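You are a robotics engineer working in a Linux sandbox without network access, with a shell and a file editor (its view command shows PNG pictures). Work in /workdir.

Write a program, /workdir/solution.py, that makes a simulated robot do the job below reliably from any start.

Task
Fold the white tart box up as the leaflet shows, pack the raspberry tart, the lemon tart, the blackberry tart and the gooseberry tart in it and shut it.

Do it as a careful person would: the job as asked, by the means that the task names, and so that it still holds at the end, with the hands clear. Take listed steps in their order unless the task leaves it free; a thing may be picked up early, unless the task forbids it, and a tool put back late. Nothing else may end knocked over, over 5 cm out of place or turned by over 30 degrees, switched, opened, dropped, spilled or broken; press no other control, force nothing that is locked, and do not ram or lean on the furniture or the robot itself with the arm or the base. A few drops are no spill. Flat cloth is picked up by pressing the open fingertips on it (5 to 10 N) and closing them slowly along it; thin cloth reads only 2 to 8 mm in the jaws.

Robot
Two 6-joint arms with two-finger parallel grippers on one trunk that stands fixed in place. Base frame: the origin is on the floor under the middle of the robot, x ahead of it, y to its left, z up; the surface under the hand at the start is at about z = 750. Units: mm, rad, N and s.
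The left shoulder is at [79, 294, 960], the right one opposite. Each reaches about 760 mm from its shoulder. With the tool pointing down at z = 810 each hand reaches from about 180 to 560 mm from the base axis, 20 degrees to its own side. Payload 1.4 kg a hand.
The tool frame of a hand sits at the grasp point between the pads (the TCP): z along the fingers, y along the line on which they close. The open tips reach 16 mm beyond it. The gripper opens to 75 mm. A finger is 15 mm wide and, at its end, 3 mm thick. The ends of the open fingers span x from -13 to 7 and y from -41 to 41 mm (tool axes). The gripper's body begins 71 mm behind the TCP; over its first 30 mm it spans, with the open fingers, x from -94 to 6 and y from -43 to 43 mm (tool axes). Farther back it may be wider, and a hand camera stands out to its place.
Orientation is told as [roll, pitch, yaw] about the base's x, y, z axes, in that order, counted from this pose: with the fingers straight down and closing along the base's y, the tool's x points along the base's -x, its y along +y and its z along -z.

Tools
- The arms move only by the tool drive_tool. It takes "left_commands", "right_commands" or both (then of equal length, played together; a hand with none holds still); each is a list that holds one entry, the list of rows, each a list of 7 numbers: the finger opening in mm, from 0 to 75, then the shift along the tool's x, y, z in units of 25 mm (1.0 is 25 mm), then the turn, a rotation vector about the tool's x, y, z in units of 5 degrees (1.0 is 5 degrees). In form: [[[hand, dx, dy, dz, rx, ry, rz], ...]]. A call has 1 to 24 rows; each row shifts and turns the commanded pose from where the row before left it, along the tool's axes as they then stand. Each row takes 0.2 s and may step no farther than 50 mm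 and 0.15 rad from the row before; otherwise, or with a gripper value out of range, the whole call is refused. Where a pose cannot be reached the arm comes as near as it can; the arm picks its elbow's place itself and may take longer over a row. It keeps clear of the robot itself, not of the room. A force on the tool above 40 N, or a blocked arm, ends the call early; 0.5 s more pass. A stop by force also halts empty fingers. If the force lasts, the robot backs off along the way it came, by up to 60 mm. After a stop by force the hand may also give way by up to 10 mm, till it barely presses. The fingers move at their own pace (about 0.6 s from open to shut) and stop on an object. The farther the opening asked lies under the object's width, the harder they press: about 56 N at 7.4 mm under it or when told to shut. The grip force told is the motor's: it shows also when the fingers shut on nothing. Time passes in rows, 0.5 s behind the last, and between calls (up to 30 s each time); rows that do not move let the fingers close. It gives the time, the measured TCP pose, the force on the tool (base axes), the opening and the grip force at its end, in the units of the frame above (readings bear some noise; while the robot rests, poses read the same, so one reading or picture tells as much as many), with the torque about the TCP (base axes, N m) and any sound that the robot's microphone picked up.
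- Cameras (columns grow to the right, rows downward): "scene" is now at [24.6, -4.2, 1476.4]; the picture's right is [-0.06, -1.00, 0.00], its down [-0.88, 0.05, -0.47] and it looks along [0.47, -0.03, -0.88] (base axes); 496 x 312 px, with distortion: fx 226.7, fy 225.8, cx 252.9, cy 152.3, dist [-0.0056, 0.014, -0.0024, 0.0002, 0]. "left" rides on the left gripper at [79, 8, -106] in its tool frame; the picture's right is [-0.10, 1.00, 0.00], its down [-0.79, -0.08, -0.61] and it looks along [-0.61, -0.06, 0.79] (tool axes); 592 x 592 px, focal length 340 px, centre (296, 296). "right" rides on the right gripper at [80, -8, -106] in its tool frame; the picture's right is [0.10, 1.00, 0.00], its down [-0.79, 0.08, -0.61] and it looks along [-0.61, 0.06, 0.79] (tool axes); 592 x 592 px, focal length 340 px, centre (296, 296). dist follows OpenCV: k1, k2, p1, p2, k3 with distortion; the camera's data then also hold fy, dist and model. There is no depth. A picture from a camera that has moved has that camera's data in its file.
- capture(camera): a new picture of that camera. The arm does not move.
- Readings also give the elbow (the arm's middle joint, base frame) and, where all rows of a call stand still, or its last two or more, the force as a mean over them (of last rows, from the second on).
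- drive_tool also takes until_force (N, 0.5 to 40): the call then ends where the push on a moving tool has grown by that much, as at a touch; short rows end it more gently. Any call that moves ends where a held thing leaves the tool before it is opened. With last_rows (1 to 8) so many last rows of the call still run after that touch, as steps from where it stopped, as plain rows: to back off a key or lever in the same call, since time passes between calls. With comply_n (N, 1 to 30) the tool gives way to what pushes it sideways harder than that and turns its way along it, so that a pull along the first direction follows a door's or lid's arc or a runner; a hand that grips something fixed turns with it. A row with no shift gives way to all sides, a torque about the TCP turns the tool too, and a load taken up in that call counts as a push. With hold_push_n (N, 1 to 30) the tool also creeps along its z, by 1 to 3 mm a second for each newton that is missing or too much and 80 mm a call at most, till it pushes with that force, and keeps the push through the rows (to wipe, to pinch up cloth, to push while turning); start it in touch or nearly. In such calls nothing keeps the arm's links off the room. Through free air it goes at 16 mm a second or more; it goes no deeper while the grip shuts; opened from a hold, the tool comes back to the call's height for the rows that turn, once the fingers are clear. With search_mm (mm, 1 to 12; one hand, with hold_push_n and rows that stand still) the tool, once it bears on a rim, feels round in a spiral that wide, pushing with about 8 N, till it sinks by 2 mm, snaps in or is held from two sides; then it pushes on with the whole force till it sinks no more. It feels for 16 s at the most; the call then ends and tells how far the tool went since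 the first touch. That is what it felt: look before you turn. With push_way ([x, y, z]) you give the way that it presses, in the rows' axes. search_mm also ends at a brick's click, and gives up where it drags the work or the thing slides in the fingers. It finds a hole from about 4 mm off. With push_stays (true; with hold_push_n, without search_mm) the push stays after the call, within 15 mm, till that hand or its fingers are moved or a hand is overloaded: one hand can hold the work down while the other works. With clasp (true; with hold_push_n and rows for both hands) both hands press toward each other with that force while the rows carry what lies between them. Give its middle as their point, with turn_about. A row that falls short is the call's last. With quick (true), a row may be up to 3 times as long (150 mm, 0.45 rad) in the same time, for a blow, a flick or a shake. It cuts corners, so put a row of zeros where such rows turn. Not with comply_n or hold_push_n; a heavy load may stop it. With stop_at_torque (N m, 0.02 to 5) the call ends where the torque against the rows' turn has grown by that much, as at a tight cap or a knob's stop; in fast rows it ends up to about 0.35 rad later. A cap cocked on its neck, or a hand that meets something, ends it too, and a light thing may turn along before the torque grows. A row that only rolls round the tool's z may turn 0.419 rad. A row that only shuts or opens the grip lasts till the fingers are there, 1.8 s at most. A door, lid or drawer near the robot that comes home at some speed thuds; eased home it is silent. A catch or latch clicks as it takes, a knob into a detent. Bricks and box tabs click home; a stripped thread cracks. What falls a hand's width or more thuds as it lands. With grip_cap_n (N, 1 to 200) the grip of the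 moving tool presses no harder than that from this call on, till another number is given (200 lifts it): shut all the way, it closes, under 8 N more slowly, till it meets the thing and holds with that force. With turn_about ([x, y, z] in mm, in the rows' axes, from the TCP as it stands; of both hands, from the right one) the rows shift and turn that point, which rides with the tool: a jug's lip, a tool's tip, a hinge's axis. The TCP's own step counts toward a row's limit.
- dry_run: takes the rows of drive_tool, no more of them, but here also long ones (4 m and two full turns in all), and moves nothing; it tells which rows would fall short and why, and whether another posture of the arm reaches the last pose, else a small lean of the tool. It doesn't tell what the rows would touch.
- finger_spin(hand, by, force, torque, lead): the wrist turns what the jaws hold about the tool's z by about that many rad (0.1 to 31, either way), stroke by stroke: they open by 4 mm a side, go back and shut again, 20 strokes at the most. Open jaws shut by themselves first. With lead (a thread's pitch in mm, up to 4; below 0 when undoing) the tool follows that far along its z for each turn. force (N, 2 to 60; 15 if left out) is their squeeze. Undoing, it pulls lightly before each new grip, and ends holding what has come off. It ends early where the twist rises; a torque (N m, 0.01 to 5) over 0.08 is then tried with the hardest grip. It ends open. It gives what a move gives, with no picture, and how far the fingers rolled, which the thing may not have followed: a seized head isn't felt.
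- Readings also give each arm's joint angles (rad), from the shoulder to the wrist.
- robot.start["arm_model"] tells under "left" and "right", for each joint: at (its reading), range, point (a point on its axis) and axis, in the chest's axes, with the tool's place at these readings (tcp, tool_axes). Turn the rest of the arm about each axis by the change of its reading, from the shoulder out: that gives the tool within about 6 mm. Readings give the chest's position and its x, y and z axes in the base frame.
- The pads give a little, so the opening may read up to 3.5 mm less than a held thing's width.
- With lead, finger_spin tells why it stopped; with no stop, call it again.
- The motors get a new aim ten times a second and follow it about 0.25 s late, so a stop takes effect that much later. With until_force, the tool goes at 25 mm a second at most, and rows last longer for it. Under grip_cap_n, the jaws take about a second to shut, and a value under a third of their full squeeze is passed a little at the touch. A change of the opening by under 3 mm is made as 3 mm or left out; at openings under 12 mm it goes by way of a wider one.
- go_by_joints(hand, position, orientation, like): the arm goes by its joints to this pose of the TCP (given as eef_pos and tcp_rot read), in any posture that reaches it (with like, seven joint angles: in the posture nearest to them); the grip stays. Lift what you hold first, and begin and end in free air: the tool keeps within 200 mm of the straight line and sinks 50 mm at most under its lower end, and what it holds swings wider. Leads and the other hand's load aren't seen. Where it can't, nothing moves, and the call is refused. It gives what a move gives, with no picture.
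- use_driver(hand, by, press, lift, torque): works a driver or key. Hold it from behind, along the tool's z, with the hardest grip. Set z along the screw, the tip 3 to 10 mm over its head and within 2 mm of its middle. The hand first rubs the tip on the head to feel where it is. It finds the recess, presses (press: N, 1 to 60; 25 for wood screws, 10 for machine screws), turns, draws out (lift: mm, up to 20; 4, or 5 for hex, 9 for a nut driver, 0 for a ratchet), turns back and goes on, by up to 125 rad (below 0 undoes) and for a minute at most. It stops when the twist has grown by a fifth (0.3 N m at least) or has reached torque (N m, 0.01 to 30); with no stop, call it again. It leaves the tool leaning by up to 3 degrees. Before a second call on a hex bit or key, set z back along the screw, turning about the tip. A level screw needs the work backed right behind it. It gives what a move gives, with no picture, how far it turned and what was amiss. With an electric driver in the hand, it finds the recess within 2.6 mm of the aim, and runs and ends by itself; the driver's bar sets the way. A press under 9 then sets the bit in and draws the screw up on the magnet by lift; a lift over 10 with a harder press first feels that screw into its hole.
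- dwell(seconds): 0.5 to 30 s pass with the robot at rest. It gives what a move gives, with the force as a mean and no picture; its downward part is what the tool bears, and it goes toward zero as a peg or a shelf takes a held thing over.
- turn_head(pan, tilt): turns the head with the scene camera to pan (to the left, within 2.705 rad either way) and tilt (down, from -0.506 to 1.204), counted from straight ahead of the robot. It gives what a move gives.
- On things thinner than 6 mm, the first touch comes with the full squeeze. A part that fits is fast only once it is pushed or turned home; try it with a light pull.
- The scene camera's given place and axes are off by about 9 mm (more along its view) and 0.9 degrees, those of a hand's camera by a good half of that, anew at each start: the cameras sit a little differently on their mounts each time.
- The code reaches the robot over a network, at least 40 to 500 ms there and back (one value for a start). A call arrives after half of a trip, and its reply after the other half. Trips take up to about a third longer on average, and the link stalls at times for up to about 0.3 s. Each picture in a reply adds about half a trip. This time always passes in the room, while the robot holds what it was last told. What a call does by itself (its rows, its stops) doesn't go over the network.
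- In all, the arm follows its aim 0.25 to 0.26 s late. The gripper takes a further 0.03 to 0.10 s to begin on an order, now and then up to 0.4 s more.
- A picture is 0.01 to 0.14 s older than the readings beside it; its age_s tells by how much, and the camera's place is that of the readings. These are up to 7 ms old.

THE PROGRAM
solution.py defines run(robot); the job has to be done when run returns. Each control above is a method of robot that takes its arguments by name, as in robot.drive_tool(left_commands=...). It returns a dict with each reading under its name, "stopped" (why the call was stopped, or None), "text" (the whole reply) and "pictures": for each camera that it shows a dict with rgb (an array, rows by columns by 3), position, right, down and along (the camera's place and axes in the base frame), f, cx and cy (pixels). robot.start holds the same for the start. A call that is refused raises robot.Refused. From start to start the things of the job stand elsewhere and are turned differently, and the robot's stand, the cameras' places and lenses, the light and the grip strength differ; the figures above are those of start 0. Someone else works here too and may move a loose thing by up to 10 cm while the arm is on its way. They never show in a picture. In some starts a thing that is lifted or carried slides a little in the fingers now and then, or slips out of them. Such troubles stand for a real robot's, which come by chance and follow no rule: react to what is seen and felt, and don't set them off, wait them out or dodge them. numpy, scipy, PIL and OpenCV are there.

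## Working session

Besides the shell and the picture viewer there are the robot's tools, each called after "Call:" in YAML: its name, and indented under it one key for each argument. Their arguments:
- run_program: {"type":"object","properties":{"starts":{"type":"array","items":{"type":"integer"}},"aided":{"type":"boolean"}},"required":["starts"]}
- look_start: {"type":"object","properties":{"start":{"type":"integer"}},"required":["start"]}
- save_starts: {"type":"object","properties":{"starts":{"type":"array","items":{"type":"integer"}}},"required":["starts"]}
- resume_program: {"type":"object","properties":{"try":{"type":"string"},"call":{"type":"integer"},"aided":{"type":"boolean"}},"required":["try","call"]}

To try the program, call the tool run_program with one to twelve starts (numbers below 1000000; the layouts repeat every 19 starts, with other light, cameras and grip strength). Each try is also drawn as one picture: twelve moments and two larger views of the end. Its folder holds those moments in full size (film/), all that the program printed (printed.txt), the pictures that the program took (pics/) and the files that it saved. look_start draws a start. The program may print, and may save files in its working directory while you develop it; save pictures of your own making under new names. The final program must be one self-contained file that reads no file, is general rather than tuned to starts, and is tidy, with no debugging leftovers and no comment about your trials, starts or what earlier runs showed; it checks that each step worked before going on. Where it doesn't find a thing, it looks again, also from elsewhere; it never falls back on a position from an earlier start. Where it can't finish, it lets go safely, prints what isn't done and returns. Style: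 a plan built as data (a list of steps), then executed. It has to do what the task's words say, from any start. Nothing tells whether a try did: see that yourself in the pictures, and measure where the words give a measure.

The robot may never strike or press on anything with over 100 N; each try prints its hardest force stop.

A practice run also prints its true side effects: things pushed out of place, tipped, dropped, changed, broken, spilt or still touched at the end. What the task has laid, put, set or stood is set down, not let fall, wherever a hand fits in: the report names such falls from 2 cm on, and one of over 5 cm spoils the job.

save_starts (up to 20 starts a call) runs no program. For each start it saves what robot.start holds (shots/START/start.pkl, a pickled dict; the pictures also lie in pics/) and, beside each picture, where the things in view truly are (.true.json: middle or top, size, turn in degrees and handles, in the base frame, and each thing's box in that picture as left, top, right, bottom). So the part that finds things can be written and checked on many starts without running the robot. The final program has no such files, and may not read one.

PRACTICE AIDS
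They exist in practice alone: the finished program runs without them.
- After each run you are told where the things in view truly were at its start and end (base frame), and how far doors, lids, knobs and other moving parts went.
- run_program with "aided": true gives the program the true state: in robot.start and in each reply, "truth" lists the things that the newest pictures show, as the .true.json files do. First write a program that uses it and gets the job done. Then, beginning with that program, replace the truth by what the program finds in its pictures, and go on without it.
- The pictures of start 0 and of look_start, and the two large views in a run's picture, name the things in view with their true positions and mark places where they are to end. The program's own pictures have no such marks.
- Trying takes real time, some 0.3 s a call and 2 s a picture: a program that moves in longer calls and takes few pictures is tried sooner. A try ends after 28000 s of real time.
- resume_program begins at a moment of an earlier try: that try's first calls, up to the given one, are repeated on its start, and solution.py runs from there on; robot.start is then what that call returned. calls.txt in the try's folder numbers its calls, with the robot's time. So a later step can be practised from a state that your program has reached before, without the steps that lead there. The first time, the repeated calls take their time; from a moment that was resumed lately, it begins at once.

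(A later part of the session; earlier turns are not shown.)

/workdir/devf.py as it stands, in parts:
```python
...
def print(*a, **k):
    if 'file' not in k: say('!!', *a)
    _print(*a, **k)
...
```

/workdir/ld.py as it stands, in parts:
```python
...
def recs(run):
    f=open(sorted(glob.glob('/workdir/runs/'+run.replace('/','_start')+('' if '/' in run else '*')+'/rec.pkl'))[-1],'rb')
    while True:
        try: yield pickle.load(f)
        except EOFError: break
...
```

```bash
cd /workdir && sed -n 421,842p fin/8_steps.py
```

```text
def laying_flat(shape, pinch):
    """The way of open jaws that come down astride a wing and lay the lid on the table."""
    low, inner_tip, flat = pinch.pose(WING_PIN, 0, 75), pinch.pose(WING_PIN, 0, 0).tip, lid_laid_flat(shape)
    poses = [low.but(shift=blend(shape, flat, share).point("lid", inner_tip) - inner_tip) for share in (0, 0.4, 0.7, 1)]
    return [poses[0].but(shift=62 * EZ), poses[0].but(shift=12 * EZ)] + poses


def pressing(pinch, angle):
    """The jaws' way as they fold a wing flat. Its edge keeps sliding toward the finger's tip, or it would lock there."""
    reach = [(now, np.interp(now, (65, 90, 110, 125), (23, 19, 15, 14))) for now in np.linspace(angle, 125, 7)]
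    spans = [pinch.span(WING_PIN, now, overlap) for now, overlap in reach]
    spans += [pinch.span(WING_PIN, now, 0, 27) for now in (137, 149, 161, 172)]
    return [pinch.pose(WING_PIN, roll, width, press=13) for roll, width in [(0, 75), (spans[0][0], 75)] + spans]


def rocking_options(rig, grip):
    """Ways to raise the lid by its wing. With the lid flat the box rocks onto its back wall, and it may stay so."""
    standing, options = rig.shape.but({grip.name: 92}), []
    stages = [blend(lid_laid_flat(standing), standing, share) for share in np.linspace(0, 1, 5)]
    for lean in range(-36, 37, 6):
        poses = [Grip(grip.name, grip.along, 10, lean, grip.flip).on(stage) for stage in stages]
        if stages[0].gap(poses[0].but(width=40).balls()[12:], [grip.name]) > 5:
            options.append(Option("right", abs(lean - grip.lean) / 6, poses + [poses[-1].back(55)]))
    return options


def press_wing(rig, name):
    """One finger pins the lid to the table; the other leads the wing nearly flat onto it, so that it stays in."""
    if rig.shape[name] < 48:
        start_wing(rig, name)
    options, flat = [], lid_laid_flat(rig.shape)
    for grip in grips(name, (-25, 0, 25), range(-24, 25, 12)):
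        pinch = Pinch(grip)
        poses = laying_flat(rig.shape, pinch)[:3] + pressing(pinch, min(rig.shape[name], 90) - 4)
        gap = min(shape.gap(np.array([pose.balls()[12:] for pose in part]), [name]).min()
                  for shape, part in ((rig.shape, poses[:3]), (flat, poses[3:])))
        if gap > 3:
            options.append(Option("right", abs(grip.along) / 12 + abs(grip.lean) / 6 + max(0, 12 - gap) / 2, poses, pinch))
    hint, ground = (400, -110, -10), np.r_[BASE, [PANELS[name].hinge * [0.8, 1.1, 0]]]
    rocks = rocking_options(rig, choose(rig, options, [Frame(*hint)]).detail.grip)
    arrange(rig, [options, rocks], hint, 0.01, ground)
    hand, _, poses, pinch = choose(rig, options)
    rocking = choose(rig, rocking_options(rig, pinch.grip)).poses
    rig.park(OTHER[hand])
    rig.travel(hand, poses[0])
    down = laying_flat(rig.expect_box(hand), pinch)
    rig.go(hand, *down[:2], speed=10, rest=1, cap=200)
    rig.settle(hand)
    rig.go(hand, *down[2:], speed=8)
    rig.go(hand, poses[3], speed=3, rest=1)
    rig.go(hand, *poses[4:], speed=2, spin=2)
    rig.pause(7)
    rig.go(hand, *poses[:4:-1], down[-1], speed=4, spin=5)
    rig.go(hand, rocking[0].but(width=40), speed=8, spin=5)
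    rig.go(hand, rocking[0].but(width=20), rocking[0], rest=3)
    rig.go(hand, *rocking[1:-1], speed=8, spin=4)
    leave(rig, hand, rocking[-2])
    rig.shape = rig.shape.but({name: 100})
    rig.inspect({name: (0, 116)})


# ---------------------------------------------------------------- the tarts

SLOTS = {"raspberry": (34, -36), "lemon": (-34, -36), "blackberry": (34, 32), "gooseberry": (-34, 32)}
TART_LEANS = (0, 10, 20, 28, 36)
TART_GRIP, TART_JAWS = 2.5, 43  # The jaws stop at this force, and in any case at this opening.
OVER_WALL, SHUTTING_PLACE = 67, (410, -130, 0)


def at_tart(middle, yaw, lean, width):
    """The fingers on both sides of a tart's rim."""
    rotation = attitude(yaw, lean)
    return Pose(np.r_[middle[:2], RIM] + rotation @ [3, 0, 10], rotation, width)


def tart_options(rig, middle, others, width):
    """Ways to stand round a tart, clear of the card and of the other tarts; the details are the leans."""
    choices = list(product(range(0, 360, 15), TART_LEANS))
    poses = [at_tart(middle, yaw, lean, width) for yaw, lean in choices]
    balls = np.array([pose.balls() for pose in poses])
    gaps = np.minimum(rig.shape.gap(balls + [0, 0, 5, 0]), rig.shape.gap(balls + [0, 0, 25, 0]))
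    for other in others:
        beside_it = np.maximum(np.linalg.norm(balls[..., :2] - other[:2], axis=-1) - TART_RADIUS, 0)
        gaps = np.minimum(gaps, (np.hypot(beside_it, np.maximum(balls[..., 2] - RIM - 2, 0)) - balls[..., 3]).min(-1))
    return [Option(hand, max(0, 9 - gap) + lean / 10, [pose.but(shift=OVER_WALL * EZ), pose], lean)
            for (_, lean), pose, gap in zip(choices, poses, gaps) for hand in HANDS if gap > -1]


def pick_options(rig, name):
    """Ways to take a tart where it is, each with all that speaks against it."""
    tarts = {other: rig.box.local(middle) for other, middle in rig.all_tarts().items()}
    middle = tarts.pop(name)
    options = tart_options(rig, middle, tarts.values(), 74) or tart_options(rig, middle, tarts.values(), 62)
    if not options:
        raise Trouble(f"there is no room round the {name} tart")
    outward = middle - rig.box.local(rig.sheet.origin)
    outward /= np.linalg.norm(outward[:2])
    high = rig.comfort([rig.box], [option._replace(poses=option.poses[:1]) for option in options], 5)[0]
    comfort = np.minimum(high, rig.comfort([rig.box], options, -30)[0])
    return [option._replace(cost=option.cost + AT_EASE - min(room, AT_EASE)
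                            + 6 * abs(np.prod(outward @ option.poses[1].rotation @ [[0, 1], [1, 0], [0, 0]])))
            for option, room in zip(options, comfort)]


def place_options(rig, name, picks):
    """Ways to set a tart in its place, each burdened with the best way to take it with that hand and lean."""
    others = [rig.packed.get(other, np.r_[SLOTS[other], RIM]) for other in SLOTS
              if other in rig.packed or list(SLOTS).index(other) < list(SLOTS).index(name)]
    shifts = plan_grid((0, 0), 8, 2, RIM).reshape(-1, 3)
    spots = shifts + np.r_[SLOTS[name], 0]
    crowding = sum(np.maximum(0, 66 - np.linalg.norm(spots - other, axis=1)) ** 2 for other in others)
    spot = spots[(crowding + 0.4 * (shifts ** 2).sum(1)).argmin()]
    burden = {(option.hand, option.detail): option.cost for option in sorted(picks, key=lambda option: -option.cost)}
    return [option._replace(cost=option.cost + burden[option.hand, option.detail])
            for option in tart_options(rig, spot, others, 62) if burden.get((option.hand, option.detail), np.inf) < 30]


def route(pick, place):
    """The way of a tart: low over the table, and just over the wall near the box."""
    poses = [pick.toward(place, share) for share in np.linspace(0, 1, 12)]
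    return [pose.but(width=TART_JAWS, shift=EZ * np.interp(np.abs(pose.tip[:2]).max(), (140, 180), (OVER_WALL, 34)))
            for pose in poses]


def best_route(rig, name):
    picks = pick_options(rig, name)
    places = place_options(rig, name, picks)
    if not places:
        raise Trouble(f"the {name} tart is out of reach")
    options = []
    for i in np.argsort(-rig.worth([rig.box], places)[0])[:12]:
        place = places[i]
        alike = sorted((pick for pick in picks if (pick.hand, pick.detail) == (place.hand, place.detail)),
                       key=lambda pick: pick.cost)[:8]
        for pick in alike:
            way = route(pick.poses[1], place.poses[1])
            turning = np.linalg.norm(rotvec(way[0].rotation.T @ way[-1].rotation))
            gap = rig.shape.gap(np.array([pose.but(width=55).balls() for pose in way])).min()
            options.append(Option(place.hand, place.cost + pick.cost - alike[0].cost + turning + 2 * max(0, 12 - gap),
                                  way + place.poses[1:], (pick.poses[1], place.poses[1])))
    return options[rig.worth([rig.box], options, -20)[0].argmax()]


def spot_tarts(rig, hand, near):
    """The tarts that a hand's camera sees about this point, in the box frame as that hand has it."""
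    view, offset = rig.view(hand), rig.arms[hand].offset
    discs = [disc._replace(middle=disc.middle + offset)
             for disc in find_discs(view, rig.box.world(near) - offset, 130, TABLE + RIM - offset[2], 0.35)]
    return {name: rig.box.local(middle) for name, middle in name_tarts(discs, rig.all_tarts()).items()}


def follow_tart(rig, hand, name):
    """Looks at a tart from above; says how far it is from where it was thought to be."""
    middle = rig.box.local(rig.tarts[name])
    seen = spot_tarts(rig, hand, middle).get(name)
    if seen is None:
        raise Trouble(f"the {name} tart is not where it should be")
    rig.tarts[name] = rig.box.world(seen)
    if np.abs(seen[:2] - SLOTS[name]).max() < 12:
        rig.packed[name] = seen
    return (seen - middle) * [1, 1, 0]


def holds_tart(rig, hand):
    return rig.width(hand) < 55 and (rig.width(hand) > TART_JAWS + 1.5 or rig.reply[hand + "_gripper_force"] > 1)


def make_ready(rig):
    """Slides the box to where the tarts can be set in and, if one place serves for both, the lid be shut."""
    find_tarts(rig, rig.survey())
    demands = [place_options(rig, name, pick_options(rig, name)) for name in FILLINGS if name not in rig.packed]
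    demands = [options for options in demands if options]
    place = best_place(rig, demands + lid_demands(rig), SHUTTING_PLACE, 0.03, BASE)
    if min(rig.worth([place], options).max() for options in demands) < 5:
        place = best_place(rig, demands, SHUTTING_PLACE, 0.02, BASE)
    bring(rig, place)


def pack(rig, name):
    """Takes a tart gently by its rim and sets it in its place in the box."""
    rig.tarts[name] = rig.all_tarts()[name]
    rig.packed.pop(name, None)
    find_tarts(rig, rig.survey())
    rig.inspect({})
    hand, _, _, (pick, place) = best_route(rig, name)
    rig.park(OTHER[hand])
    rig.travel(hand, pick.but(shift=(OVER_WALL + 15) * EZ))
    for height, most in ((50, 25), (24, 12)):
        shift = follow_tart(rig, hand, name)
        if name in rig.packed:
            return
        if np.linalg.norm(shift) > most:
            raise Trouble(f"the {name} tart has moved")
        pick = pick.but(shift=shift)
        rig.go(hand, pick.but(shift=height * EZ), speed=10, rest=1)
    rig.settle(hand, within=3)
    rig.go(hand, pick, speed=6, rest=1)
    rig.go(hand, pick.but(width=pick.width - 6), rest=1, cap=TART_GRIP)
    rig.go(hand, pick.but(width=TART_JAWS), rest=14)
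    if not holds_tart(rig, hand):
        raise Trouble(f"the {name} tart is not in the jaws")
    carry_tart(rig, hand, name, pick, place)
    follow_tart(rig, hand, name)
    if name not in rig.packed:
        raise Trouble(f"the {name} tart is not in its place")


def carry_tart(rig, hand, name, pick, place):
    """Takes the tart in the jaws to the box; if that goes wrong while it is still held, it is put back."""
    arm, way, box = rig.arms[hand], route(pick, place), rig.box
    arm.holding = True
    try:
        rig.go(hand, way[0], speed=7)
        rig.go(hand, *way, speed=16, spin=5, rest=1)
        if not rig.glance(hand):
            rig.go(hand, way[-1].but(shift=55 * EZ), speed=12, rest=1)
            rig.sight(hand, 110, 25)
            rig.go(hand, way[-1].but(shift=55 * EZ), way[-1], speed=12)
        set_down(rig, hand, place)
    except Trouble:
        rig.pause(2)
        if arm.holding and holds_tart(rig, hand):
            way = [pose.seen_from(rig.box, box) for pose in way]
            reached = np.argmin([np.linalg.norm(pose.tip - rig.goal(hand).tip) for pose in way])
            rig.go(hand, *way[reached::-1], speed=16, spin=5)
            set_down(rig, hand, pick.seen_from(rig.box, box))
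        raise
    finally:
        rig.tarts[name] = rig.box.world(np.r_[rig.goal(hand).tip[:2], RIM])


def set_down(rig, hand, pose):
    """Lowers the tart in the jaws to this pose, lets it go and rises."""
    held = pose.but(width=TART_JAWS)
    rig.go(hand, held.but(shift=(rig.goal(hand).tip[2] - pose.tip[2]) * EZ), held.but(shift=30 * EZ), speed=8, rest=1)
    rig.settle(hand, within=4)
    rig.go(hand, held.but(shift=8 * EZ), speed=6)
    rig.arms[hand].holding = False
    rig.go(hand, held, speed=3, rest=2)
    rig.go(hand, pose.but(width=62), rest=8)
    rig.go(hand, pose.but(width=62, shift=(OVER_WALL + 15) * EZ), speed=10, rest=1, cap=200)


def check_tarts(rig):
    """Looks into the box once more; a tart that is not seen in its place is seen to."""
    rig.inspect({})
    lookouts = [Option(hand, lean / 10, [at_tart(np.zeros(2), yaw, lean, 75).but(shift=130 * EZ)])
                for hand, yaw, lean in product(HANDS, range(0, 360, 30), TART_LEANS)]
    hand, _, (pose,), _ = choose(rig, [option for option in lookouts if rig.shape.gap(option.poses[0].balls()) > 25])
    rig.park(OTHER[hand])
    rig.travel(hand, pose)
    seen = spot_tarts(rig, hand, np.zeros(3))
    for name in FILLINGS:
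        if name not in seen or np.abs(seen[name][:2] - SLOTS[name]).max() > 20:
            pack(rig, name)


# ---------------------------------------------------------------- the lid


def slanted(slope, sideways, yaw):
    """A hand whose fingers point down and by slope toward the box's front."""
    return about(EX, slope) @ about(EY, -sideways) @ attitude(yaw)


def lid_options(rig):
    """Ways for a finger tip to raise the lid from behind and bring it over until the wings are between the sides."""
    wall, lid = rig.shape["back wall"], max(rig.shape["lid"], 0)
    rows = [(wall - 8, 0, 152, 0), (wall + 10, 3, 160, 0.1), (65, 8, 160, 0.3), (90, 12, 152, 0.5), (91, 30, 135, 0.6),
            (91, 48, 115, 0.7), (91, 62, 106, 0.8)]
    stages = [rig.shape.but({"back wall": np.clip(back, wall - 8, 91), "lid": max(over, lid)}) for back, over, _, _ in rows]
    options = []
    for yaw, first, middle, sideways in product(range(0, 360, 45), (60, 70), (30, 45), (0, 25, 40)):
        slopes = np.interp([row[3] for row in rows], (0, 0.5, 1), (first, middle, 30))
        poses = [Pose(stage.point("lid", (-25 * row[3], PANELS["lid"].hinge[1] - row[2], -2)), slanted(slope, sideways, yaw))
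                 for stage, row, slope in zip(stages, rows, slopes)]
        gap = min(stage.gap(pose.but(shift=-4 * stage.places["lid"][0][:, 2]).balls()) for stage, pose in zip(stages, poses))
        if gap > -4:
            options.append(Option("right", (70 - first + 45 - middle) / 10, [poses[0].back(50)] + poses))
    return options


def stop_options(rig, hand, spot, slopes, way_in, lids):
    """Ways to stand two finger tips against a wall from outside, clear of the lid at these angles."""
    options, stages = [], [rig.shape.but({"back wall": 90, "lid": lid, "flap": 55}) for lid in lids]
    for slope, yaw in product(slopes, (90, 270)):
        pose = Pose(spot, slanted(slope, 0, yaw), 50)
        gap = min(stage.gap(pose.balls()[8:]) for stage in stages)
        if gap > 8:
            options.append(Option(hand, max(0, 20 - gap) / 2, [pose.but(shift=shift) for shift in way_in] + [pose]))
    return options


def tuck_options(rig):
    """Ways for one finger to land on the flap and fold it behind the front wall, and for the other to take the lid down."""
    rest = min(rig.shape["flap"], 70)
    stages = (90, 62, rest), (87, 73, rest), (90, 71, 76), (90, 72, 90), (90, 72, 104), (90, 80, 97)
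    spots = [with_lid(rig.shape, *angles).point("flap", PANELS["flap"].hinge * [0, 1, 0] - 24 * EY) for angles in stages]
    spots = [spots[0] + 25 * EZ, *spots, (0, 80, 57), (0, 95, 57), (0, 98, 100)]
    rows = list(zip(spots, [-30] * 7 + [-12, 3, 0], [60] * 8 + [74] * 2, (0, 0, 0, 1.5, 3, 4, 3, 2, 0, 0)))
    return [Option("left", abs(sideways) / 5,
                   [Pose(spot - about(EX, slope) @ EY * width / 2, slanted(slope, sideways, yaw), width, -push * EY)
                    for spot, slope, width, push in rows])
            for sideways, yaw in product((-30, -15, 0, 15, 30, 45), (0, 180))]


def lid_demands(rig):
    return [lid_options(rig), tuck_options(rig),
            stop_options(rig, "left", (0, 96, 34), (-57, -54, -45, -38), [(0, 15, 30), (0, 8, 0)], (48, 55, 62)),
            stop_options(rig, "right", (0, -97, 38), (25, 35, 45), [(0, -35, 30), (0, -28, 0)], (78,))]


def with_lid(shape, *angles):
    return shape.but(dict(zip((*HINGES, "flap"), angles)))


def see_lid(rig):
    """Finds how the lid stands: roughly with the head's camera, then from nearby. No tart shows through a lid."""
    def doubt_lid():
        back, lid = (rig.shape[hinge] for hinge in HINGES)
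        rig.other_shapes = [with_lid(rig.shape, min(back + more, 90), min(lid + more, 92)) for more in (-12, 12)]

    def merit(fit):
        lid = view.silhouette(fit.box, fit.shape, fit.pose, ["lid"])
        return fit.support() + votes[view.bright_part(fit.box, fit.shape, fit.pose)].sum() - 5 * (fillings & lid).sum()

    doubt_lid()
    rig.park(*HANDS)
    view, loose = rig.view("scene"), min(rig.shape["flap"], 58)
    fillings, votes = opened(view.tone < -0.5, 4), 0.4 * view.votes()
    states = [(*angles, loose) for angles in product((31, 45), (0, 17, 34, 51, 68))]
    guesses = [with_lid(rig.shape, *state) for state in states + [(68, 45, loose), (86, 45, loose), (86, 68, loose), (87, 83, 100), (88, 92, 92)]]
    box = max((align(view, rig.box, guess, 130, 25) for guess in guesses), key=merit).box
    fit = max((Fit(view, box, guess, [8, 8, 3], dict.fromkeys(HINGES, 5.0)).refine(20, 14, 9, 6, 4, 3) for guess in guesses),
              key=merit)
    rig.box, rig.shape = fit.box, fit.shape
    doubt_lid()
    rig.inspect({name: (rig.shape[name] - 16, min(rig.shape[name] + 16, 96)) for name in HINGES})
    rig.other_shapes = []


def lower_lid(rig):
    """Brings the lid over with one hand while the other keeps the box from sliding, and guides the flap in."""
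    lids, tucks, fronts, backs = demands = lid_demands(rig)
    if min(rig.worth([rig.box], options).max() for options in demands) < 5:
        arrange(rig, demands, SHUTTING_PLACE, 0.06, BASE)
    tuck = choose(rig, tucks)
    lid = choose(rig, beside(rig, lids, tuck._replace(poses=tuck.poses[:3]), slice(-1, None)))
    front, back = choose(rig, beside(rig, fronts, lid)), choose(rig, beside(rig, backs, tuck))
    rig.park("right")
    rig.travel("left", front.poses[0])
    rig.expect_box("left")
    rig.go("left", *front.poses, speed=6, rest=1)
    if rig.lag("left") > 12:
        raise Trouble("the front wall is not where it should be")
    rig.travel("right", lid.poses[0])
    try:
        raise_lid(rig, lid.poses)
        rig.go("left", front.poses[-1].but(shift=(0, 45, 20)))
        rig.travel("left", tuck.poses[0], -1)
        rig.glance("left")
        rig.go("left", tuck.poses[0], rest=1)
        rig.settle("left", (1, 1, 1))
        rig.go("left", *tuck.poses[1:3], speed=6, rest=2)
        if rig.lag("left") > 14:
            rig.go("left", tuck.poses[0].but(shift=(0, 50, 0)), speed=12)
            raise Trouble("the flap is not where it should be")
    except Trouble:
        reached = np.argmin([np.linalg.norm(pose.tip - rig.goal("right").tip) for pose in lid.poses])
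        rig.go("right", *lid.poses[reached::-1], speed=12, spin=5)
        rig.shape = with_lid(rig.shape, 43, 25)
        raise
    rig.shape = with_lid(rig.shape, 87, 73)
    rig.go("right", lid.poses[-1].but(shift=(0, -30, 30)))
    rig.travel("right", back.poses[0], -1)
    rig.go("right", *back.poses[1:], speed=8)
    rig.go("left", *tuck.poses[3:5], speed=3, rest=2)
    rig.shape = with_lid(rig.shape, 90, 72, 90)
    rig.glance("left", 10, 3)
    rig.go("left", tuck.poses[5], speed=3, rest=1)
    rig.settle("left", (0, 1, 1))
    rig.go("left", *tuck.poses[6:9], speed=3, spin=3, rest=8)
    rig.go("right", *back.poses[::-1], speed=8)
    rig.go("left", tuck.poses[9], speed=6)
    rig.shape = with_lid(rig.shape, 88, 92, 92)


def raise_lid(rig, poses):
    """Pushes the lid up and over with the right hand, and feels whether a wing catches."""
    for part in (poses[1:-3], *([pose] for pose in poses[-3:])):
        rig.go("right", *part, speed=8, spin=4, rest=2)
        if rig.lag("right") > 13:
            raise Trouble("a wing has caught on the box")
    rig.shape = with_lid(rig.shape, 90, max(62, rig.shape["lid"]))


def press_lid(rig):
    """Presses the lid down level with a finger tip."""
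    spots = [Pose((0, 58, 51), slanted(slope, sideways, yaw))
             for slope, sideways, yaw in product((0, -20), (0, 20, 40), range(0, 360, 45))]
    hand, _, (above, level), _ = choose(rig, [Option(hand, 30 * (1 + spot.rotation[2, 2]), [spot.but(shift=60 * EZ), spot])
                                              for spot in spots for hand in HANDS])
    rig.park(OTHER[hand])
    rig.travel(hand, above)
    rig.go(hand, level, speed=5, rest=2)
    rig.go(hand, level.but(push=-4 * EZ), rest=12)
    rig.go(hand, level.but(shift=14 * EZ), speed=5)
    rig.go(hand, above)
    rig.shape = with_lid(rig.shape, 88, 92, 92)


def shut_lid(rig):
    """Shuts the lid from wherever it stands, and looks whether it has stayed shut."""
    for action in (lower_lid, press_lid)[rig.shape["flap"] >= 80:]:
        action(rig)
        see_lid(rig)
        if rig.shape["flap"] < 80:
            raise Trouble("the flap is not inside the front wall")
    if sum(rig.shape[hinge] for hinge in HINGES) < 177 - rig.attempt:
        raise Trouble("the lid does not lie level")
```

```bash
cd /workdir && cat devf.py | head -150; cat N C; for s in 6 8 18; do echo "--- $s"; grep -E '^(==|!)' runs/114_start$s/log.txt | cut -c1-170; done
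```

```text
# ===== DEV HOOKS (not part of the final program)
import pickle, io, base64, builtins, time, traceback
builtins.DEVG = globals(); RESUME = FIRST = None; SPLIT = 0; TRIES = 9; UPTO = 99; DEV = {'n': 0, 'A': {}, 'B': None, 'T': {}, 'step': 0}
np.set_printoptions(linewidth=200, suppress=True, precision=1)
SHORT = {'right side': 'NS', 'left side': 'FS', 'right front ear': 'NFe', 'left front ear': 'FFe', 'right back ear': 'NBe', 'left back ear': 'FBe',
         'front wall': 'FW', 'wall top': 'WT', 'inner wall': 'IW', 'back wall': 'BW', 'lid': 'LID', 'right lid wing': 'NW', 'left lid wing': 'FWg', 'lid flap': 'FL'}
MINE = {'NS': 'near side', 'FS': 'far side', 'NFe': 'near front ear', 'FFe': 'far front ear', 'NBe': 'near back ear', 'FBe': 'far back ear', 'FW': 'front wall', 'WT': 'wall top', 'IW': 'inner wall', 'BW': 'back wall', 'LID': 'lid', 'NW': 'near wing', 'FWg': 'far wing', 'FL': 'flap'}
INV = {v: k for k, v in MINE.items()}
def say(*a):
    with open('log.txt', 'a') as f: print(*a, file=f)
def I(v): return str(np.round(v).astype(int).tolist()).replace(' ', '')
def learn(r):
    for t in r.get('truth', []):
        n = t['name']
        if n == 'white tart box': DEV['B'] = t
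        elif 'now' in t and n[15:] in SHORT: DEV['A'][SHORT[n[15:]]] = t['now']
        elif n.endswith(' tart') or 'sheet' in n: DEV['T'][n.split()[0]] = t
def tframe():
    b = DEV['B']; return b and Frame(b['centre'][0], b['centre'][1], b['yaw'] % 360 - 180)
def tstate():
    b = DEV['B']
    return (f"B{I(tframe().values)}" + (f"z{b['centre'][2]:.0f}" if b['centre'][2] > 753 else '') + ' ' + ' '.join(f"{k}{v:.0f}" for k, v in sorted(DEV['A'].items()) if abs(v) >= 1.5)) if b else ''
def dump(o):
    with open('rec.pkl', 'ab') as f: pickle.dump(o, f)
_call = Rig.call
def call(self, control, **kw):
    _call(self, control, **kw); DEV['n'] += 1; r = self.reply; learn(r)
    dump(dict(n=DEV['n'], control=control, r={k: v for k, v in r.items() if k != 'pictures'}))
    extra = [l for l in r['text'].split('\n') if 'heard' in l or 'out of reach' in l]
    if r['stopped'] or extra: say(f"!#{DEV['n']}", (r['stopped'] or '')[:110], *extra)
    if control == 'dwell': say(f" #{DEV['n']} dwell", tstate())
Rig.call = call
_go = Rig.go
def go(self, hand, *a, **kw):
    if SPLIT and len(a) > 1 and kw.get('speed', 99) <= SPLIT:
        for p in a[:-1]: go(self, hand, p, **{**kw, 'rest': 0})
        a = a[-1:]
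    try: _go(self, hand, *a, **kw)
    finally:
        r = self.reply; g, w = self.goal(hand), self.where(hand)
        say(f" #{DEV['n']} {hand[0]} g{I(g.tip)} e{I(w.tip - g.tip)} w{w.width:.1f} G{r[hand + '_gripper_force']:.0f} F{I(np.array(r[hand + '_contact_force']) @ self.box.rotation)}", tstate())
Rig.go = go
Rig.note_gap = lambda self, hand, gap: gap < 0.7 and say('! travel share', hand, round(gap, 2))
_view = Rig.view
def view(self, camera):
    v = _view(self, camera); DEV['view'] = v
    dump(dict(n=DEV['n'], control='view', camera=camera, png=cv2.imencode('.png', v.rgb)[1], focal=v.focal, centre=v.centre, pose=v.pose, hidden=np.packbits(v.hidden), backed=np.packbits(v.backed),
              usual=self.tints.get(camera), box=self.box.values, angles=self.shape.angles, B=DEV['B'], A=dict(DEV['A']), T=dict(DEV['T']), step=DEV['step']))
    return v
Rig.view = view
_locate = locate
def locate(view, box, shape, reach, swing, unsure):
    dump(dict(n=DEV['n'], control='locate', args=(reach, swing, unsure)))
    try: f = _locate(view, box, shape, reach, swing, unsure)
    except Trouble: say(f"? #{DEV['n']} locate failed r{reach}", tstate()); raise
    t = tframe()
    say(f"= #{DEV['n']} {'scene' if view.size[0] < 500 else 'hand'} r{reach} share{f.share:.2f} len{f.length:.0f} moved{I(f.box.values - box.values)}", f"err{I(f.box.values - t.values)} cam{I(f.pose[0] - view.pose[0])}" if t else I(f.box.values),
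        *[f"{INV[k]}={f.shape[k]:.0f}/{DEV['A'].get(INV[k], -99):.0f}" for k in INV if k in unsure or (t and abs(f.shape[k] - DEV['A'].get(INV[k], f.shape[k])) > 6)])
    return f
locate.__globals__['locate'] = locate
def traced(name, text):
    f = globals()[name]
    def g(*a, **k):
        t = time.process_time(); o = f(*a, **k); t = time.process_time() - t
        say(f"* {name}", text(o, *a, **k), f"{t:.0f}s" if t > 3 else ''); return o
    globals()[name] = g
def otext(rig, o):
    d = o.detail; d = d[0] if isinstance(d, tuple) else d; d = getattr(d, 'grip', d)
    return f"{o.hand} comfort{rig.comfort([rig.box], [o])[0, 0]:.0f} cost{o.cost:.0f} " + (f"{d.name} al{d.along:.0f} lean{d.lean:.0f} f{d.flip}" if isinstance(d, Grip) else f"z{I(o.poses[-1].rotation[:, 2] * 100)} x{I(o.poses[-1].rotation[:, 0] * 100)} at{I(o.poses[-1].tip)}")
traced('choose', lambda o, rig, *a: otext(rig, o))
traced('take_side_to', lambda o, rig, *a: otext(rig, o))
traced('best_route', lambda o, rig, *a: otext(rig, o))
traced('best_place', lambda o, rig, demands, hint, *a: f"{I(rig.box.values)}->{I(o.values)} hint{hint} worth{I([rig.worth([o], d).max() for d in demands])} space{free_space(rig, [o], ON_TABLE)[0]:.0f}")
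traced('fit_errors', lambda o, arms, guess: f"moved{I(o.values - guess.values)} " + (f"err{(o.values - tframe().values).round(1)} " if DEV['B'] else '') + ' '.join(f"{a.hand} n{len(a.sightings)} rms{np.sqrt(np.mean(a.misfits(a.errors, o)[15:] ** 2)):.1f} tips{a.tips is not None}" for a in arms))
traced('find_tarts', lambda o, rig, v: ' '.join(f"{k[0]}{I(p[:2] - DEV['T'][k]['centre'][:2]) if k in DEV['T'] else I(p[:2])}" for k, p in rig.tarts.items()) + f" sheet{rig.sheet is not None and I(rig.sheet.values)}")
traced('spot_tarts', lambda o, rig, hand, near: ' '.join(f"{k[0]}{I(p[:2])}" + (f"/{I(tframe().local(DEV['T'][k]['centre']))}" if k in DEV['T'] else '') for k, p in o.items()))
_CLS = {k: v for k, v in globals().items() if isinstance(v, type) and v.__module__ == Rig.__module__}
class _P(pickle.Pickler):
    def persistent_id(s, o): return 'robot' if o is DEV.get('robot') else None
    def reducer_override(s, o):
        if isinstance(o, type) and _CLS.get(o.__name__) is o: return eval, (f"__import__('builtins').DEVG['_CLS']['{o.__name__}']",)
        return NotImplemented
def checkpoint(rig, i):
    import zlib
    r = copy(rig); r.reply = {k: v for k, v in rig.reply.items() if k != 'pictures'}; r.last_views = {}
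    for h, v in rig.last_views.items():
        v = copy(v); v.rgb = v.tint = v.tone = None; v.dark = v.backed = v.hidden; r.last_views[h] = v
    f = io.BytesIO(); _P(f).dump((r, {k: v for k, v in DEV.items() if k not in ('robot', 'view')}))
    open(f"ck_{i:02d}_{DEV['n']}.pkl", 'wb').write(zlib.compress(f.getvalue()))
_carry_out = carry_out
def carry_out(rig, step):
    i = DEV['step'] = PLAN0.index(step); checkpoint(rig, i); say(f"== {i} {step.name} #{DEV['n']} t{rig.reply['t']:.0f}", tstate())
    return _carry_out(rig, step)
_recover = recover
def recover(rig, step):
    DEV['f'] = DEV.get('f', 0) + 1
    if DEV['f'] >= TRIES: raise KeyError('enough')
    return _recover(rig, step)
_print = print
def print(*a, **k):
    if 'file' not in k: say('!!', *a)
    _print(*a, **k)
_run, _Rig, PLAN0 = run, Rig, list(PLAN)
def run(robot):
    import zlib
    DEV['robot'] = robot; learn(robot.start); g = globals(); first = 0
    if RESUME:
        class U(pickle.Unpickler):
            def persistent_load(s, pid): return robot
        rig, d = U(io.BytesIO(zlib.decompress(base64.b64decode(RESUME)))).load(); DEV.update(d); rig.__dict__.setdefault('attempt', 0); rig.__dict__.setdefault('other_shapes', []); first = d['step'] if FIRST is None else FIRST
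    else: rig = Rig(robot)
    PLAN[:] = PLAN0[first:UPTO]; g['Rig'] = lambda r: rig
    try: _run(robot)
    except KeyError as e: say('!! CRASH', '' if 'enough' in str(e) else traceback.format_exc()[-900:])
    except Exception: say('!! CRASH', traceback.format_exc()[-900:])
    finally: g['Rig'] = _Rig
    if UPTO < len(PLAN0): DEV['step'] = UPTO; checkpoint(rig, UPTO)
    say(f"== end #{DEV['n']} t{rig.reply['t']:.0f}", tstate())
_see_lid = see_lid
def see_lid(rig):
    _see_lid(rig); say('* see_lid', I([rig.shape[k] for k in (*HINGES, 'flap')]), tstate())
#!/bin/bash
# N RUN from to [sed]: log lines between two call numbers; truth shown only where it changes
python3 - "$@" <<'P'
import sys,glob,re
f=sorted(glob.glob('/workdir/runs/'+sys.argv[1].replace('/','_start')+('' if '/' in sys.argv[1] else '*')+'/log.txt'))[-1]; n=0; last={}; a,b=int(sys.argv[2]),int(sys.argv[3])
for l in open(f):
    m=re.search(r'#(\d+)',l); n=int(m[1]) if m else n
    if a<=n<=b:
        w=l.split(); o=[]
        for x in w:
            m=re.fullmatch(r'(B)(\[.*)|(FBe|FFe|NBe|NFe|FS|NS|FWg|FW|WT|IW|BW|LID|NW|FL)(-?\d+)',x)
            if m:
                k=m[1] or m[3]
                if last.get(k)==x: continue
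                last[k]=x
            o.append(x)
        print(re.sub(r'\.\d G',' G',' '.join(o))[:150])
P
#!/bin/bash
sed -E 's/ (FBe|FFe|NBe|NFe)(8[6-9]|90)//g; s/ (FS|NS|FW)(8[7-9]|9[0-2])//g; s/ IW9[89]//; s/ WT(79|8[01])//; s/ (FWg|NW)(9[89]|10[01])//g; s/ [zx]\[-?[0-9]+,-?[0-9]+,-?[0-9]+\]//g' | cut -c1-${W:-140}
--- 6
== 0 find the blank and the tarts #0 t0 B[445,-288,-25] 
== 1 learn the arms' errors #4 t5 B[445,-288,-25] 
== 2 stand one side up #33 t54 B[445,-288,-25] 
== 3 stand the other side up #86 t191 B[442,-284,-25] FBe-19 FFe-19 FS89
== 4 turn the four ears in #138 t335 B[494,-228,-52] FBe-19 FFe-18 FS88 NBe-15 NFe-14 NS88
== 5 raise the front wall #201 t526 B[368,-337,1] FBe89 FFe82 FS89 NBe87 NFe82 NS89
== 6 lock the inner wall #216 t573 B[371,-336,1] FBe89 FFe82 FS85 FW43 NBe87 NFe85 NS88
!#239 stopped in row 21 (left hand): the held thing left the tool; the commanded pose is now the measured one
!#240 stopped in row 1 (left hand): the held thing left the tool; the commanded pose is now the measured one
!#251  heard: click, click
== 7 raise the back wall #260 t680 B[370,-187,6] FBe89 FFe90 FS90 FW90 IW100 NBe87 NFe90 NS90 WT80
!! raise the back wall: the box is not where it should be
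!! raise the back wall: the box is not where it should be
== 8 start the near wing #291 t770 B[394,-147,-16]z757 BW34 FBe88 FFe90 FS90 FW90 IW99 LID-2 NBe88 NFe90 NS92 WT80
== 9 start the far wing #312 t850 B[419,-193,25] BW34 FBe88 FFe90 FS90 FW90 IW99 LID-2 NBe87 NFe90 NS91 NW64 WT80
! travel share right 0.37
== 10 press the near wing in #335 t920 B[523,-183,-73] BW32 FBe88 FFe90 FS90 FW90 FWg67 IW99 NBe87 NFe90 NS91 NW64 WT80
== 11 press the far wing in #395 t1090 B[489,-199,-32] BW34 FBe88 FFe90 FS92 FW90 FWg67 IW99 LID-2 NBe87 NFe90 NS91 NW90 WT80
== 12 fold the flap in #413 t1137 B[491,-198,-33] BW35 FBe88 FFe90 FS92 FW90 FWg92 IW99 LID-3 NBe87 NFe90 NS91 NW90 WT80
== 13 set the box ready #424 t1174 B[496,-204,-34] BW34 FBe88 FFe90 FL53 FS92 FW90 FWg92 IW99 NBe87 NFe90 NS91 NW90 WT80
== 14 pack the raspberry tart #435 t1202 B[359,-132,6]z756 BW36 FBe88 FFe90 FL53 FS92 FW90 FWg92 IW99 NBe88 NFe90 NS92 NW90 WT80
== 15 pack the lemon tart #457 t1250 B[359,-132,6]z756 BW36 FBe88 FFe90 FL53 FS92 FW90 FWg92 IW99 LID-2 NBe88 NFe90 NS92 NW90 WT80
== 16 pack the blackberry tart #478 t1296 B[359,-132,6]z756 BW36 FBe88 FFe90 FL53 FS92 FW90 FWg92 IW99 LID-2 NBe88 NFe90 NS92 NW90 WT80
== 17 pack the gooseberry tart #501 t1344 B[358,-131,6]z756 BW34 FBe88 FFe90 FL53 FS92 FW90 FWg92 IW99 LID-2 NBe88 NFe90 NS92 NW90 WT80
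!! pack the gooseberry tart: the gooseberry tart is not in its place
== 18 see that all four are in #556 t1463 B[349,-132,4] BW34 FBe88 FFe90 FL53 FS92 FW90 FWg92 IW99 LID-2 NBe87 NFe90 NS91 NW90 WT80
== 19 shut the lid #560 t1469 B[349,-132,4] BW34 FBe88 FFe90 FL53 FS92 FW90 FWg92 IW99 LID-2 NBe87 NFe90 NS91 NW90 WT80
! travel share right 0.15
!! shut the lid: there is no clear way for the right hand
! travel share right 0.13
!! shut the lid: there is no clear way for the right hand
! travel share right 0.1
!! shut the lid: there is no clear way for the right hand
! travel share right 0.09
!! shut the lid: there is no clear way for the right hand
! travel share right 0.11
!! shut the lid: there is no clear way for the right hand
!! Not done: shut the lid
== end #622 t1633 B[354,-186,10] BW34 FBe88 FFe90 FL53 FS92 FW90 FWg92 IW99 LID-2 NBe87 NFe90 NS90 NW90 WT80
--- 8
== 0 find the blank and the tarts #0 t0 B[319,-92,30] 
== 1 learn the arms' errors #4 t9 B[319,-92,30] 
== 2 stand one side up #33 t70 B[319,-92,30] 
== 3 stand the other side up #90 t264 B[390,-231,-9] FBe-20 FFe-19 FS88
!#130 stopped in row 2 (right hand): the force on the tool passed its limit at 51 N (the readings are from after the
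!! stand the other side up: stopped in row 2 (right hand): the force on the tool passed its limit at 51 N (the readings are from after the stop); the commanded pose is no
== 4 turn the four ears in #150 t430 B[407,-186,-28] FBe-20 FFe-19 FS88 NBe-13 NFe-13 NS88
== 5 raise the front wall #212 t623 B[399,-241,1] FBe89 FFe83 FS90 NBe88 NFe82 NS88
== 6 lock the inner wall #227 t672 B[391,-272,5]z755 BW2 FBe89 FFe83 FS86 FW44 NBe88 NFe85 NS88
!! lock the inner wall: the box is not where it should be
!#258 stopped in row 21 (left hand): the held thing left the tool; the commanded pose is now the measured one
!#270  heard: click, click
== 7 raise the back wall #276 t809 B[384,-181,-10] FBe89 FFe90 FS90 FW90 IW99 NBe88 NFe90 NS89 WT80
!! raise the back wall: the box is not where it should be
!! raise the back wall: the box is not where it should be
== 8 start the near wing #307 t904 B[378,-98,-11] BW35 FBe88 FFe90 FS90 FW90 IW99 NBe88 NFe90 NS92 WT80
== 9 start the far wing #327 t996 B[410,-158,35] BW34 FBe88 FFe90 FS90 FW90 IW99 NBe88 NFe90 NS92 NW63 WT80
== 10 press the near wing in #349 t1073 B[511,-65,-69] BW33 FBe88 FFe90 FS92 FW90 FWg67 IW99 NBe88 NFe90 NS92 NW63 WT80
== 11 press the far wing in #374 t1145 B[417,-104,-11] BW34 FBe88 FFe90 FS92 FW90 FWg67 IW99 LID-3 NBe88 NFe90 NS92 NW91 WT80
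!#381 stopped in row 24 (right hand): the force on the tool passed its limit at 40 N (the readings are from after th
!! press the far wing in: stopped in row 24 (right hand): the force on the tool passed its limit at 40 N (the readings are from after the stop); the commanded pose is now
! travel share right 0.68
!! press the far wing in: the box is not where it should be
!#403 stopped in row 19 (right hand): the force on the tool passed its limit at 48 N (the readings are from after th
!! press the far wing in: stopped in row 19 (right hand): the force on the tool passed its limit at 48 N (the readings are from after the stop); the commanded pose is now
!#416 stopped in row 20 (right hand): the force on the tool passed its limit at 46 N (the readings are from after th
!! press the far wing in: stopped in row 20 (right hand): the force on the tool passed its limit at 46 N (the readings are from after the stop); the commanded pose is now
== 12 fold the flap in #449 t1374 B[410,-103,-3] BW32 FBe88 FFe90 FS92 FW90 FWg92 IW99 LID-3 NBe88 NFe90 NS92 NW91 WT80
== 13 set the box ready #460 t1412 B[418,-104,-4] BW31 FBe88 FFe90 FL54 FS92 FW90 FWg92 IW99 LID-2 NBe88 NFe90 NS92 NW91 WT80
== 14 pack the raspberry tart #462 t1415 B[418,-104,-4] BW31 FBe88 FFe90 FL54 FS92 FW90 FWg92 IW99 LID-2 NBe88 NFe90 NS92 NW91 WT80
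!! pack the raspberry tart: the left hand cannot reach far enough
!! CRASH 
== end #487 t1478 B[418,-104,-4] BW31 FBe88 FFe90 FL54 FS92 FW90 FWg92 IW99 LID-2 NBe88 NFe90 NS92 NW91 WT80
--- 18
== 0 find the blank and the tarts #0 t0 B[332,-243,-12] 
== 1 learn the arms' errors #4 t9 B[332,-243,-12] 
== 2 stand one side up #35 t60 B[332,-243,-12] 
! travel share right 0.66
== 3 stand the other side up #87 t203 B[307,-246,-10] FBe-15 FFe-15 FS88
!#134 stopped in row 1 (right hand): the force on the tool passed its limit at 44 N (the readings are from after the
!! stand the other side up: stopped in row 1 (right hand): the force on the tool passed its limit at 44 N (the readings are from after the stop); the commanded pose is no
== 4 turn the four ears in #154 t366 B[397,-167,-19] FBe-9 FS88 NBe-14 NFe-13 NS88
!! turn the four ears in: the box is not where it should be
!! turn the four ears in: the box is not where it should be
== 5 raise the front wall #245 t622 B[344,-195,-8] BW-2 FBe89 FFe82 FS88 NBe88 NFe82 NS88
== 6 lock the inner wall #262 t674 B[371,-272,6] FBe89 FFe82 FS85 FW43 NBe88 NFe85 NS88
!#286 stopped in row 21 (left hand): the held thing left the tool; the commanded pose is now the measured one
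!#297  heard: click, click
== 7 raise the back wall #304 t777 B[374,-185,-9] FBe89 FFe90 FS90 FW90 IW100 NBe88 NFe90 NS89 WT80
== 8 start the near wing #319 t826 B[374,-99,-10] BW35 FBe88 FFe90 FS90 FW90 IW100 NBe88 NFe90 NS91 WT80
== 9 start the far wing #340 t892 B[328,-161,13] BW33 FBe88 FFe90 FS90 FW90 IW100 NBe88 NFe90 NS91 NW64 WT80
! travel share right 0.18
== 10 press the near wing in #362 t954 B[477,30,-53] BW34 FBe88 FFe90 FS90 FW90 FWg65 IW100 NBe88 NFe90 NS91 NW64 WT80
== 11 press the far wing in #389 t1028 B[407,-111,-11] BW34 FBe88 FFe90 FS90 FW90 FWg65 IW100 LID-2 NBe88 NFe90 NS91 NW91 WT80
== 12 fold the flap in #408 t1082 B[409,-110,-12] BW33 FBe88 FFe90 FS90 FW90 FWg92 IW100 LID-3 NBe88 NFe90 NS91 NW91 WT80
== 13 set the box ready #419 t1118 B[409,-110,-12] BW32 FBe88 FFe90 FL53 FS90 FW90 FWg92 IW100 NBe88 NFe90 NS91 NW91 WT80
== 14 pack the raspberry tart #430 t1144 B[448,51,-24] BW32 FBe88 FFe90 FL53 FS92 FW90 FWg92 IW100 NBe88 NFe90 NS91 NW91 WT80
!! pack the raspberry tart: the raspberry tart is not where it should be
!! pack the raspberry tart: the raspberry tart is not where it should be
!! pack the raspberry tart: the raspberry tart is not where it should be
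!! pack the raspberry tart: the raspberry tart is not where it should be
!! pack the raspberry tart: the raspberry tart is out of reach
!! Not done: pack the raspberry tart; pack the lemon tart; pack the blackberry tart; pack the gooseberry tart; see that all four are in; shut the lid
== end #491 t1301 B[448,51,-24] BW32 FBe88 FFe90 FL53 FS92 FW90 FWg92 IW100 NBe88 NFe90 NS91 NW91 WT80
```

```bash
cd /workdir && ./N 114/18 86 250 | ./C | grep -vE '^ #[0-9]+ (dwell)' | grep -E '^(==|!|\*|\?|=)' | cut -c1-150; python3 - <<'E'
import sys; sys.argv=['x']
from ld import *
R=recs('114/18')
last=None
for r in R:
    if r['control']=='view' and 'baking' in r['T'] or r.get('T'):
        k=[k for k in r['T'] if k not in ('raspberry','lemon','blackberry','gooseberry')]
        s=r['T'][k[0]]; v=(round(s['centre'][0]),round(s['centre'][1]),round(s['yaw']))
        if v!=last: print(r['n'],v); last=v
E
```

```text
= #87 hand r45 share0.98 len964 moved[4,-7,1] err[3,-2,-1] cam[0,0,-2] FS=93/88
== 3 stand the other side up #87 t203
* best_place [310,-248,-11]->[385,-225,-10] hint(385, -225, -10) worth[20] space12
* choose right comfort69 cost3 far side al45 lean40 f-1
= #90 hand r25 share0.93 len260 moved[0,0,0] err[3,-2,0] cam[0,0,1]
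= #97 hand r45 share0.89 len792 moved[-4,6,0] err[3,0,-1] cam[0,0,-1]
* choose right comfort33 cost0 near side al0 lean0 f-1
= #99 hand r25 share0.93 len312 moved[0,-1,0] err[3,-1,-1] cam[0,0,1]
= #101 hand r12 share1.00 len276 moved[-4,2,0] err[-1,1,-1] cam[1,0,2]
= #113 hand r45 share0.98 len932 moved[4,0,1] err[6,-2,0] cam[0,0,-4] NS=11/11 FS=95/88
* best_place [380,-218,-9]->[380,-218,-9] hint(385, -225, -10) worth[20] space17
* choose right comfort33 cost-11 near side al0 lean0 f-1
= #115 hand r25 share0.94 len264 moved[-3,1,-1] err[4,-1,-1] cam[0,0,0] FS=95/88
= #117 hand r12 share0.98 len180 moved[-1,2,0] err[3,0,-1] cam[0,0,1] FS=95/88
= #129 hand r45 share0.95 len952 moved[3,-2,1] err[6,-2,0] cam[0,0,-4] NS=29/27 FS=96/88
* best_place [380,-217,-9]->[380,-217,-9] hint(385, -225, -10) worth[20] space17
* choose right comfort32 cost-29 near side al0 lean0 f-1
= #131 hand r25 share0.93 len212 moved[-2,2,-1] err[4,-1,-1] cam[0,0,0] FS=96/88
!#134 stopped in row 1 (right hand): the force on the tool passed its limit at 44 N (the readings are from after the
!! stand the other side up: stopped in row 1 (right hand): the force on the tool passed its limit at 44 N (the readings are from after the s
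= #139 scene r140 share0.95 len1048 moved[14,-5,0] err[2,0,-1] cam[0,0,0] NS=47/43 FS=95/88 FFe=-18/-7
= #141 hand r20 share0.90 len876 moved[3,-2,0] err[6,-2,-1] cam[0,0,-2] NS=45/43 FFe=-18/-7
* best_place [395,-222,-10]->[405,-165,-20] hint(360, -215, -20) worth[16] space14
= #143 hand r25 share0.89 len580 moved[0,10,-1] err[5,8,-1] cam[0,0,0] FS=94/88 FFe=-16/-7
* take_side_to right comfort22 cost4 near side al0 lean-40 f-1
= #154 hand r45 share0.92 len964 moved[-1,-4,1] err[7,-2,0] cam[0,0,-4] NS=86/88 FS=95/88 FFe=-18/-1
== 4 turn the four ears in #154 t366
* choose right comfort-32 cost0 far front ear al8 lean90 f-1.0
* choose right comfort4 cost3 far back ear al-8 lean-80 f1.0
* choose right comfort9 cost0 near back ear al8 lean90 f1.0
* choose right comfort23 cost0 near front ear al-8 lean-90 f-1.0
* best_place [404,-169,-19]->[345,-285,0] hint(390, -260, 0) worth[20,17,19,16,14,20,20,18] space62 3s
* choose right comfort76 cost0 near side al0 lean0 f-1
? #156 locate failed r25
!! turn the four ears in: the box is not where it should be
= #160 scene r140 share0.97 len1212 moved[-5,1,0] err[2,-1,0] cam[0,0,0] FS=95/88 NFe=-13/-13 FFe=5/-1 NBe=-12/-14 FBe=-9/-9
= #162 hand r20 share0.99 len936 moved[3,-4,0] err[5,-5,0] cam[0,0,-3] NFe=-13/-13 FFe=2/-1 NBe=-13/-14 FBe=-10/-9
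* choose right comfort-32 cost0 far front ear al8 lean90 f-1.0
* choose right comfort9 cost3 far back ear al-8 lean-80 f1.0
* choose right comfort10 cost0 near back ear al8 lean90 f1.0
* choose right comfort23 cost0 near front ear al-8 lean-90 f-1.0
* best_place [402,-172,-19]->[345,-210,-8] hint(390, -260, 0) worth[-5,6,-9,20,9,20,20,18] space7 5s
* choose right comfort77 cost0 near side al0 lean0 f-1
= #164 hand r25 share0.99 len324 moved[1,-1,0] err[6,-5,0] cam[0,0,-2]
= #171 hand r45 share0.99 len880 moved[-3,2,0] err[4,-2,0] cam[0,0,-2]
* choose right comfort-5 cost0 far front ear al8 lean90 f-1.0
* choose left comfort12 cost2 at[-55,174,4]
= #178 hand r25 share0.94 len516 moved[0,0,0] err[4,-2,-1] cam[0,0,0]
* choose right comfort15 cost3 far back ear al-8 lean-80 f1.0
* choose left comfort22 cost0 at[0,174,4]
= #194 hand r25 share0.88 len620 moved[3,1,0] err[6,0,-1] cam[0,0,0]
* choose right comfort-11 cost0 near back ear al8 lean90 f1.0
* choose left comfort22 cost-6 at[0,174,4]
= #204 hand r25 share0.99 len536 moved[1,-4,1] err[4,-3,-1] cam[0,0,0]
* choose right comfort32 cost0 near front ear al-8 lean-90 f-1.0
* choose left comfort34 cost2 at[55,174,4]
? #219 locate failed r25
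!! turn the four ears in: the box is not where it should be
= #226 scene r140 share0.91 len1120 moved[3,15,0] err[2,-1,-1] cam[0,0,0] NFe=-11/-10
= #228 hand r20 share0.99 len1120 moved[0,2,0] err[2,1,-1] cam[0,0,2] NFe=-10/-10
* choose right comfort37 cost0 near front ear al-8 lean-90 f-1.0
* best_place [349,-195,-8]->[349,-195,-8] hint(390, -260, 0) worth[19,18] space41
* choose right comfort37 cost0 near front ear al-8 lean-90 f-1.0
* choose left comfort33 cost2 at[55,174,4]
= #233 hand r25 share0.96 len268 moved[1,0,0] err[3,0,-1] cam[0,0,0]
= #245 hand r45 share0.99 len1344 moved[-6,-1,0] err[0,-1,0] cam[0,0,1] NFe=81/82
== 5 raise the front wall #245 t622
* best_place [344,-196,-8]->[375,-275,5] hint(390, -275, 5) worth[17] space14
= #248 hand r25 share0.99 len308 moved[1,1,0] err[2,-1,-1] cam[0,0,2]
4 (283, 97, -16)
154 (282, 97, -16)
178 (254, 107, -33)
262 (253, 108, -34)
```

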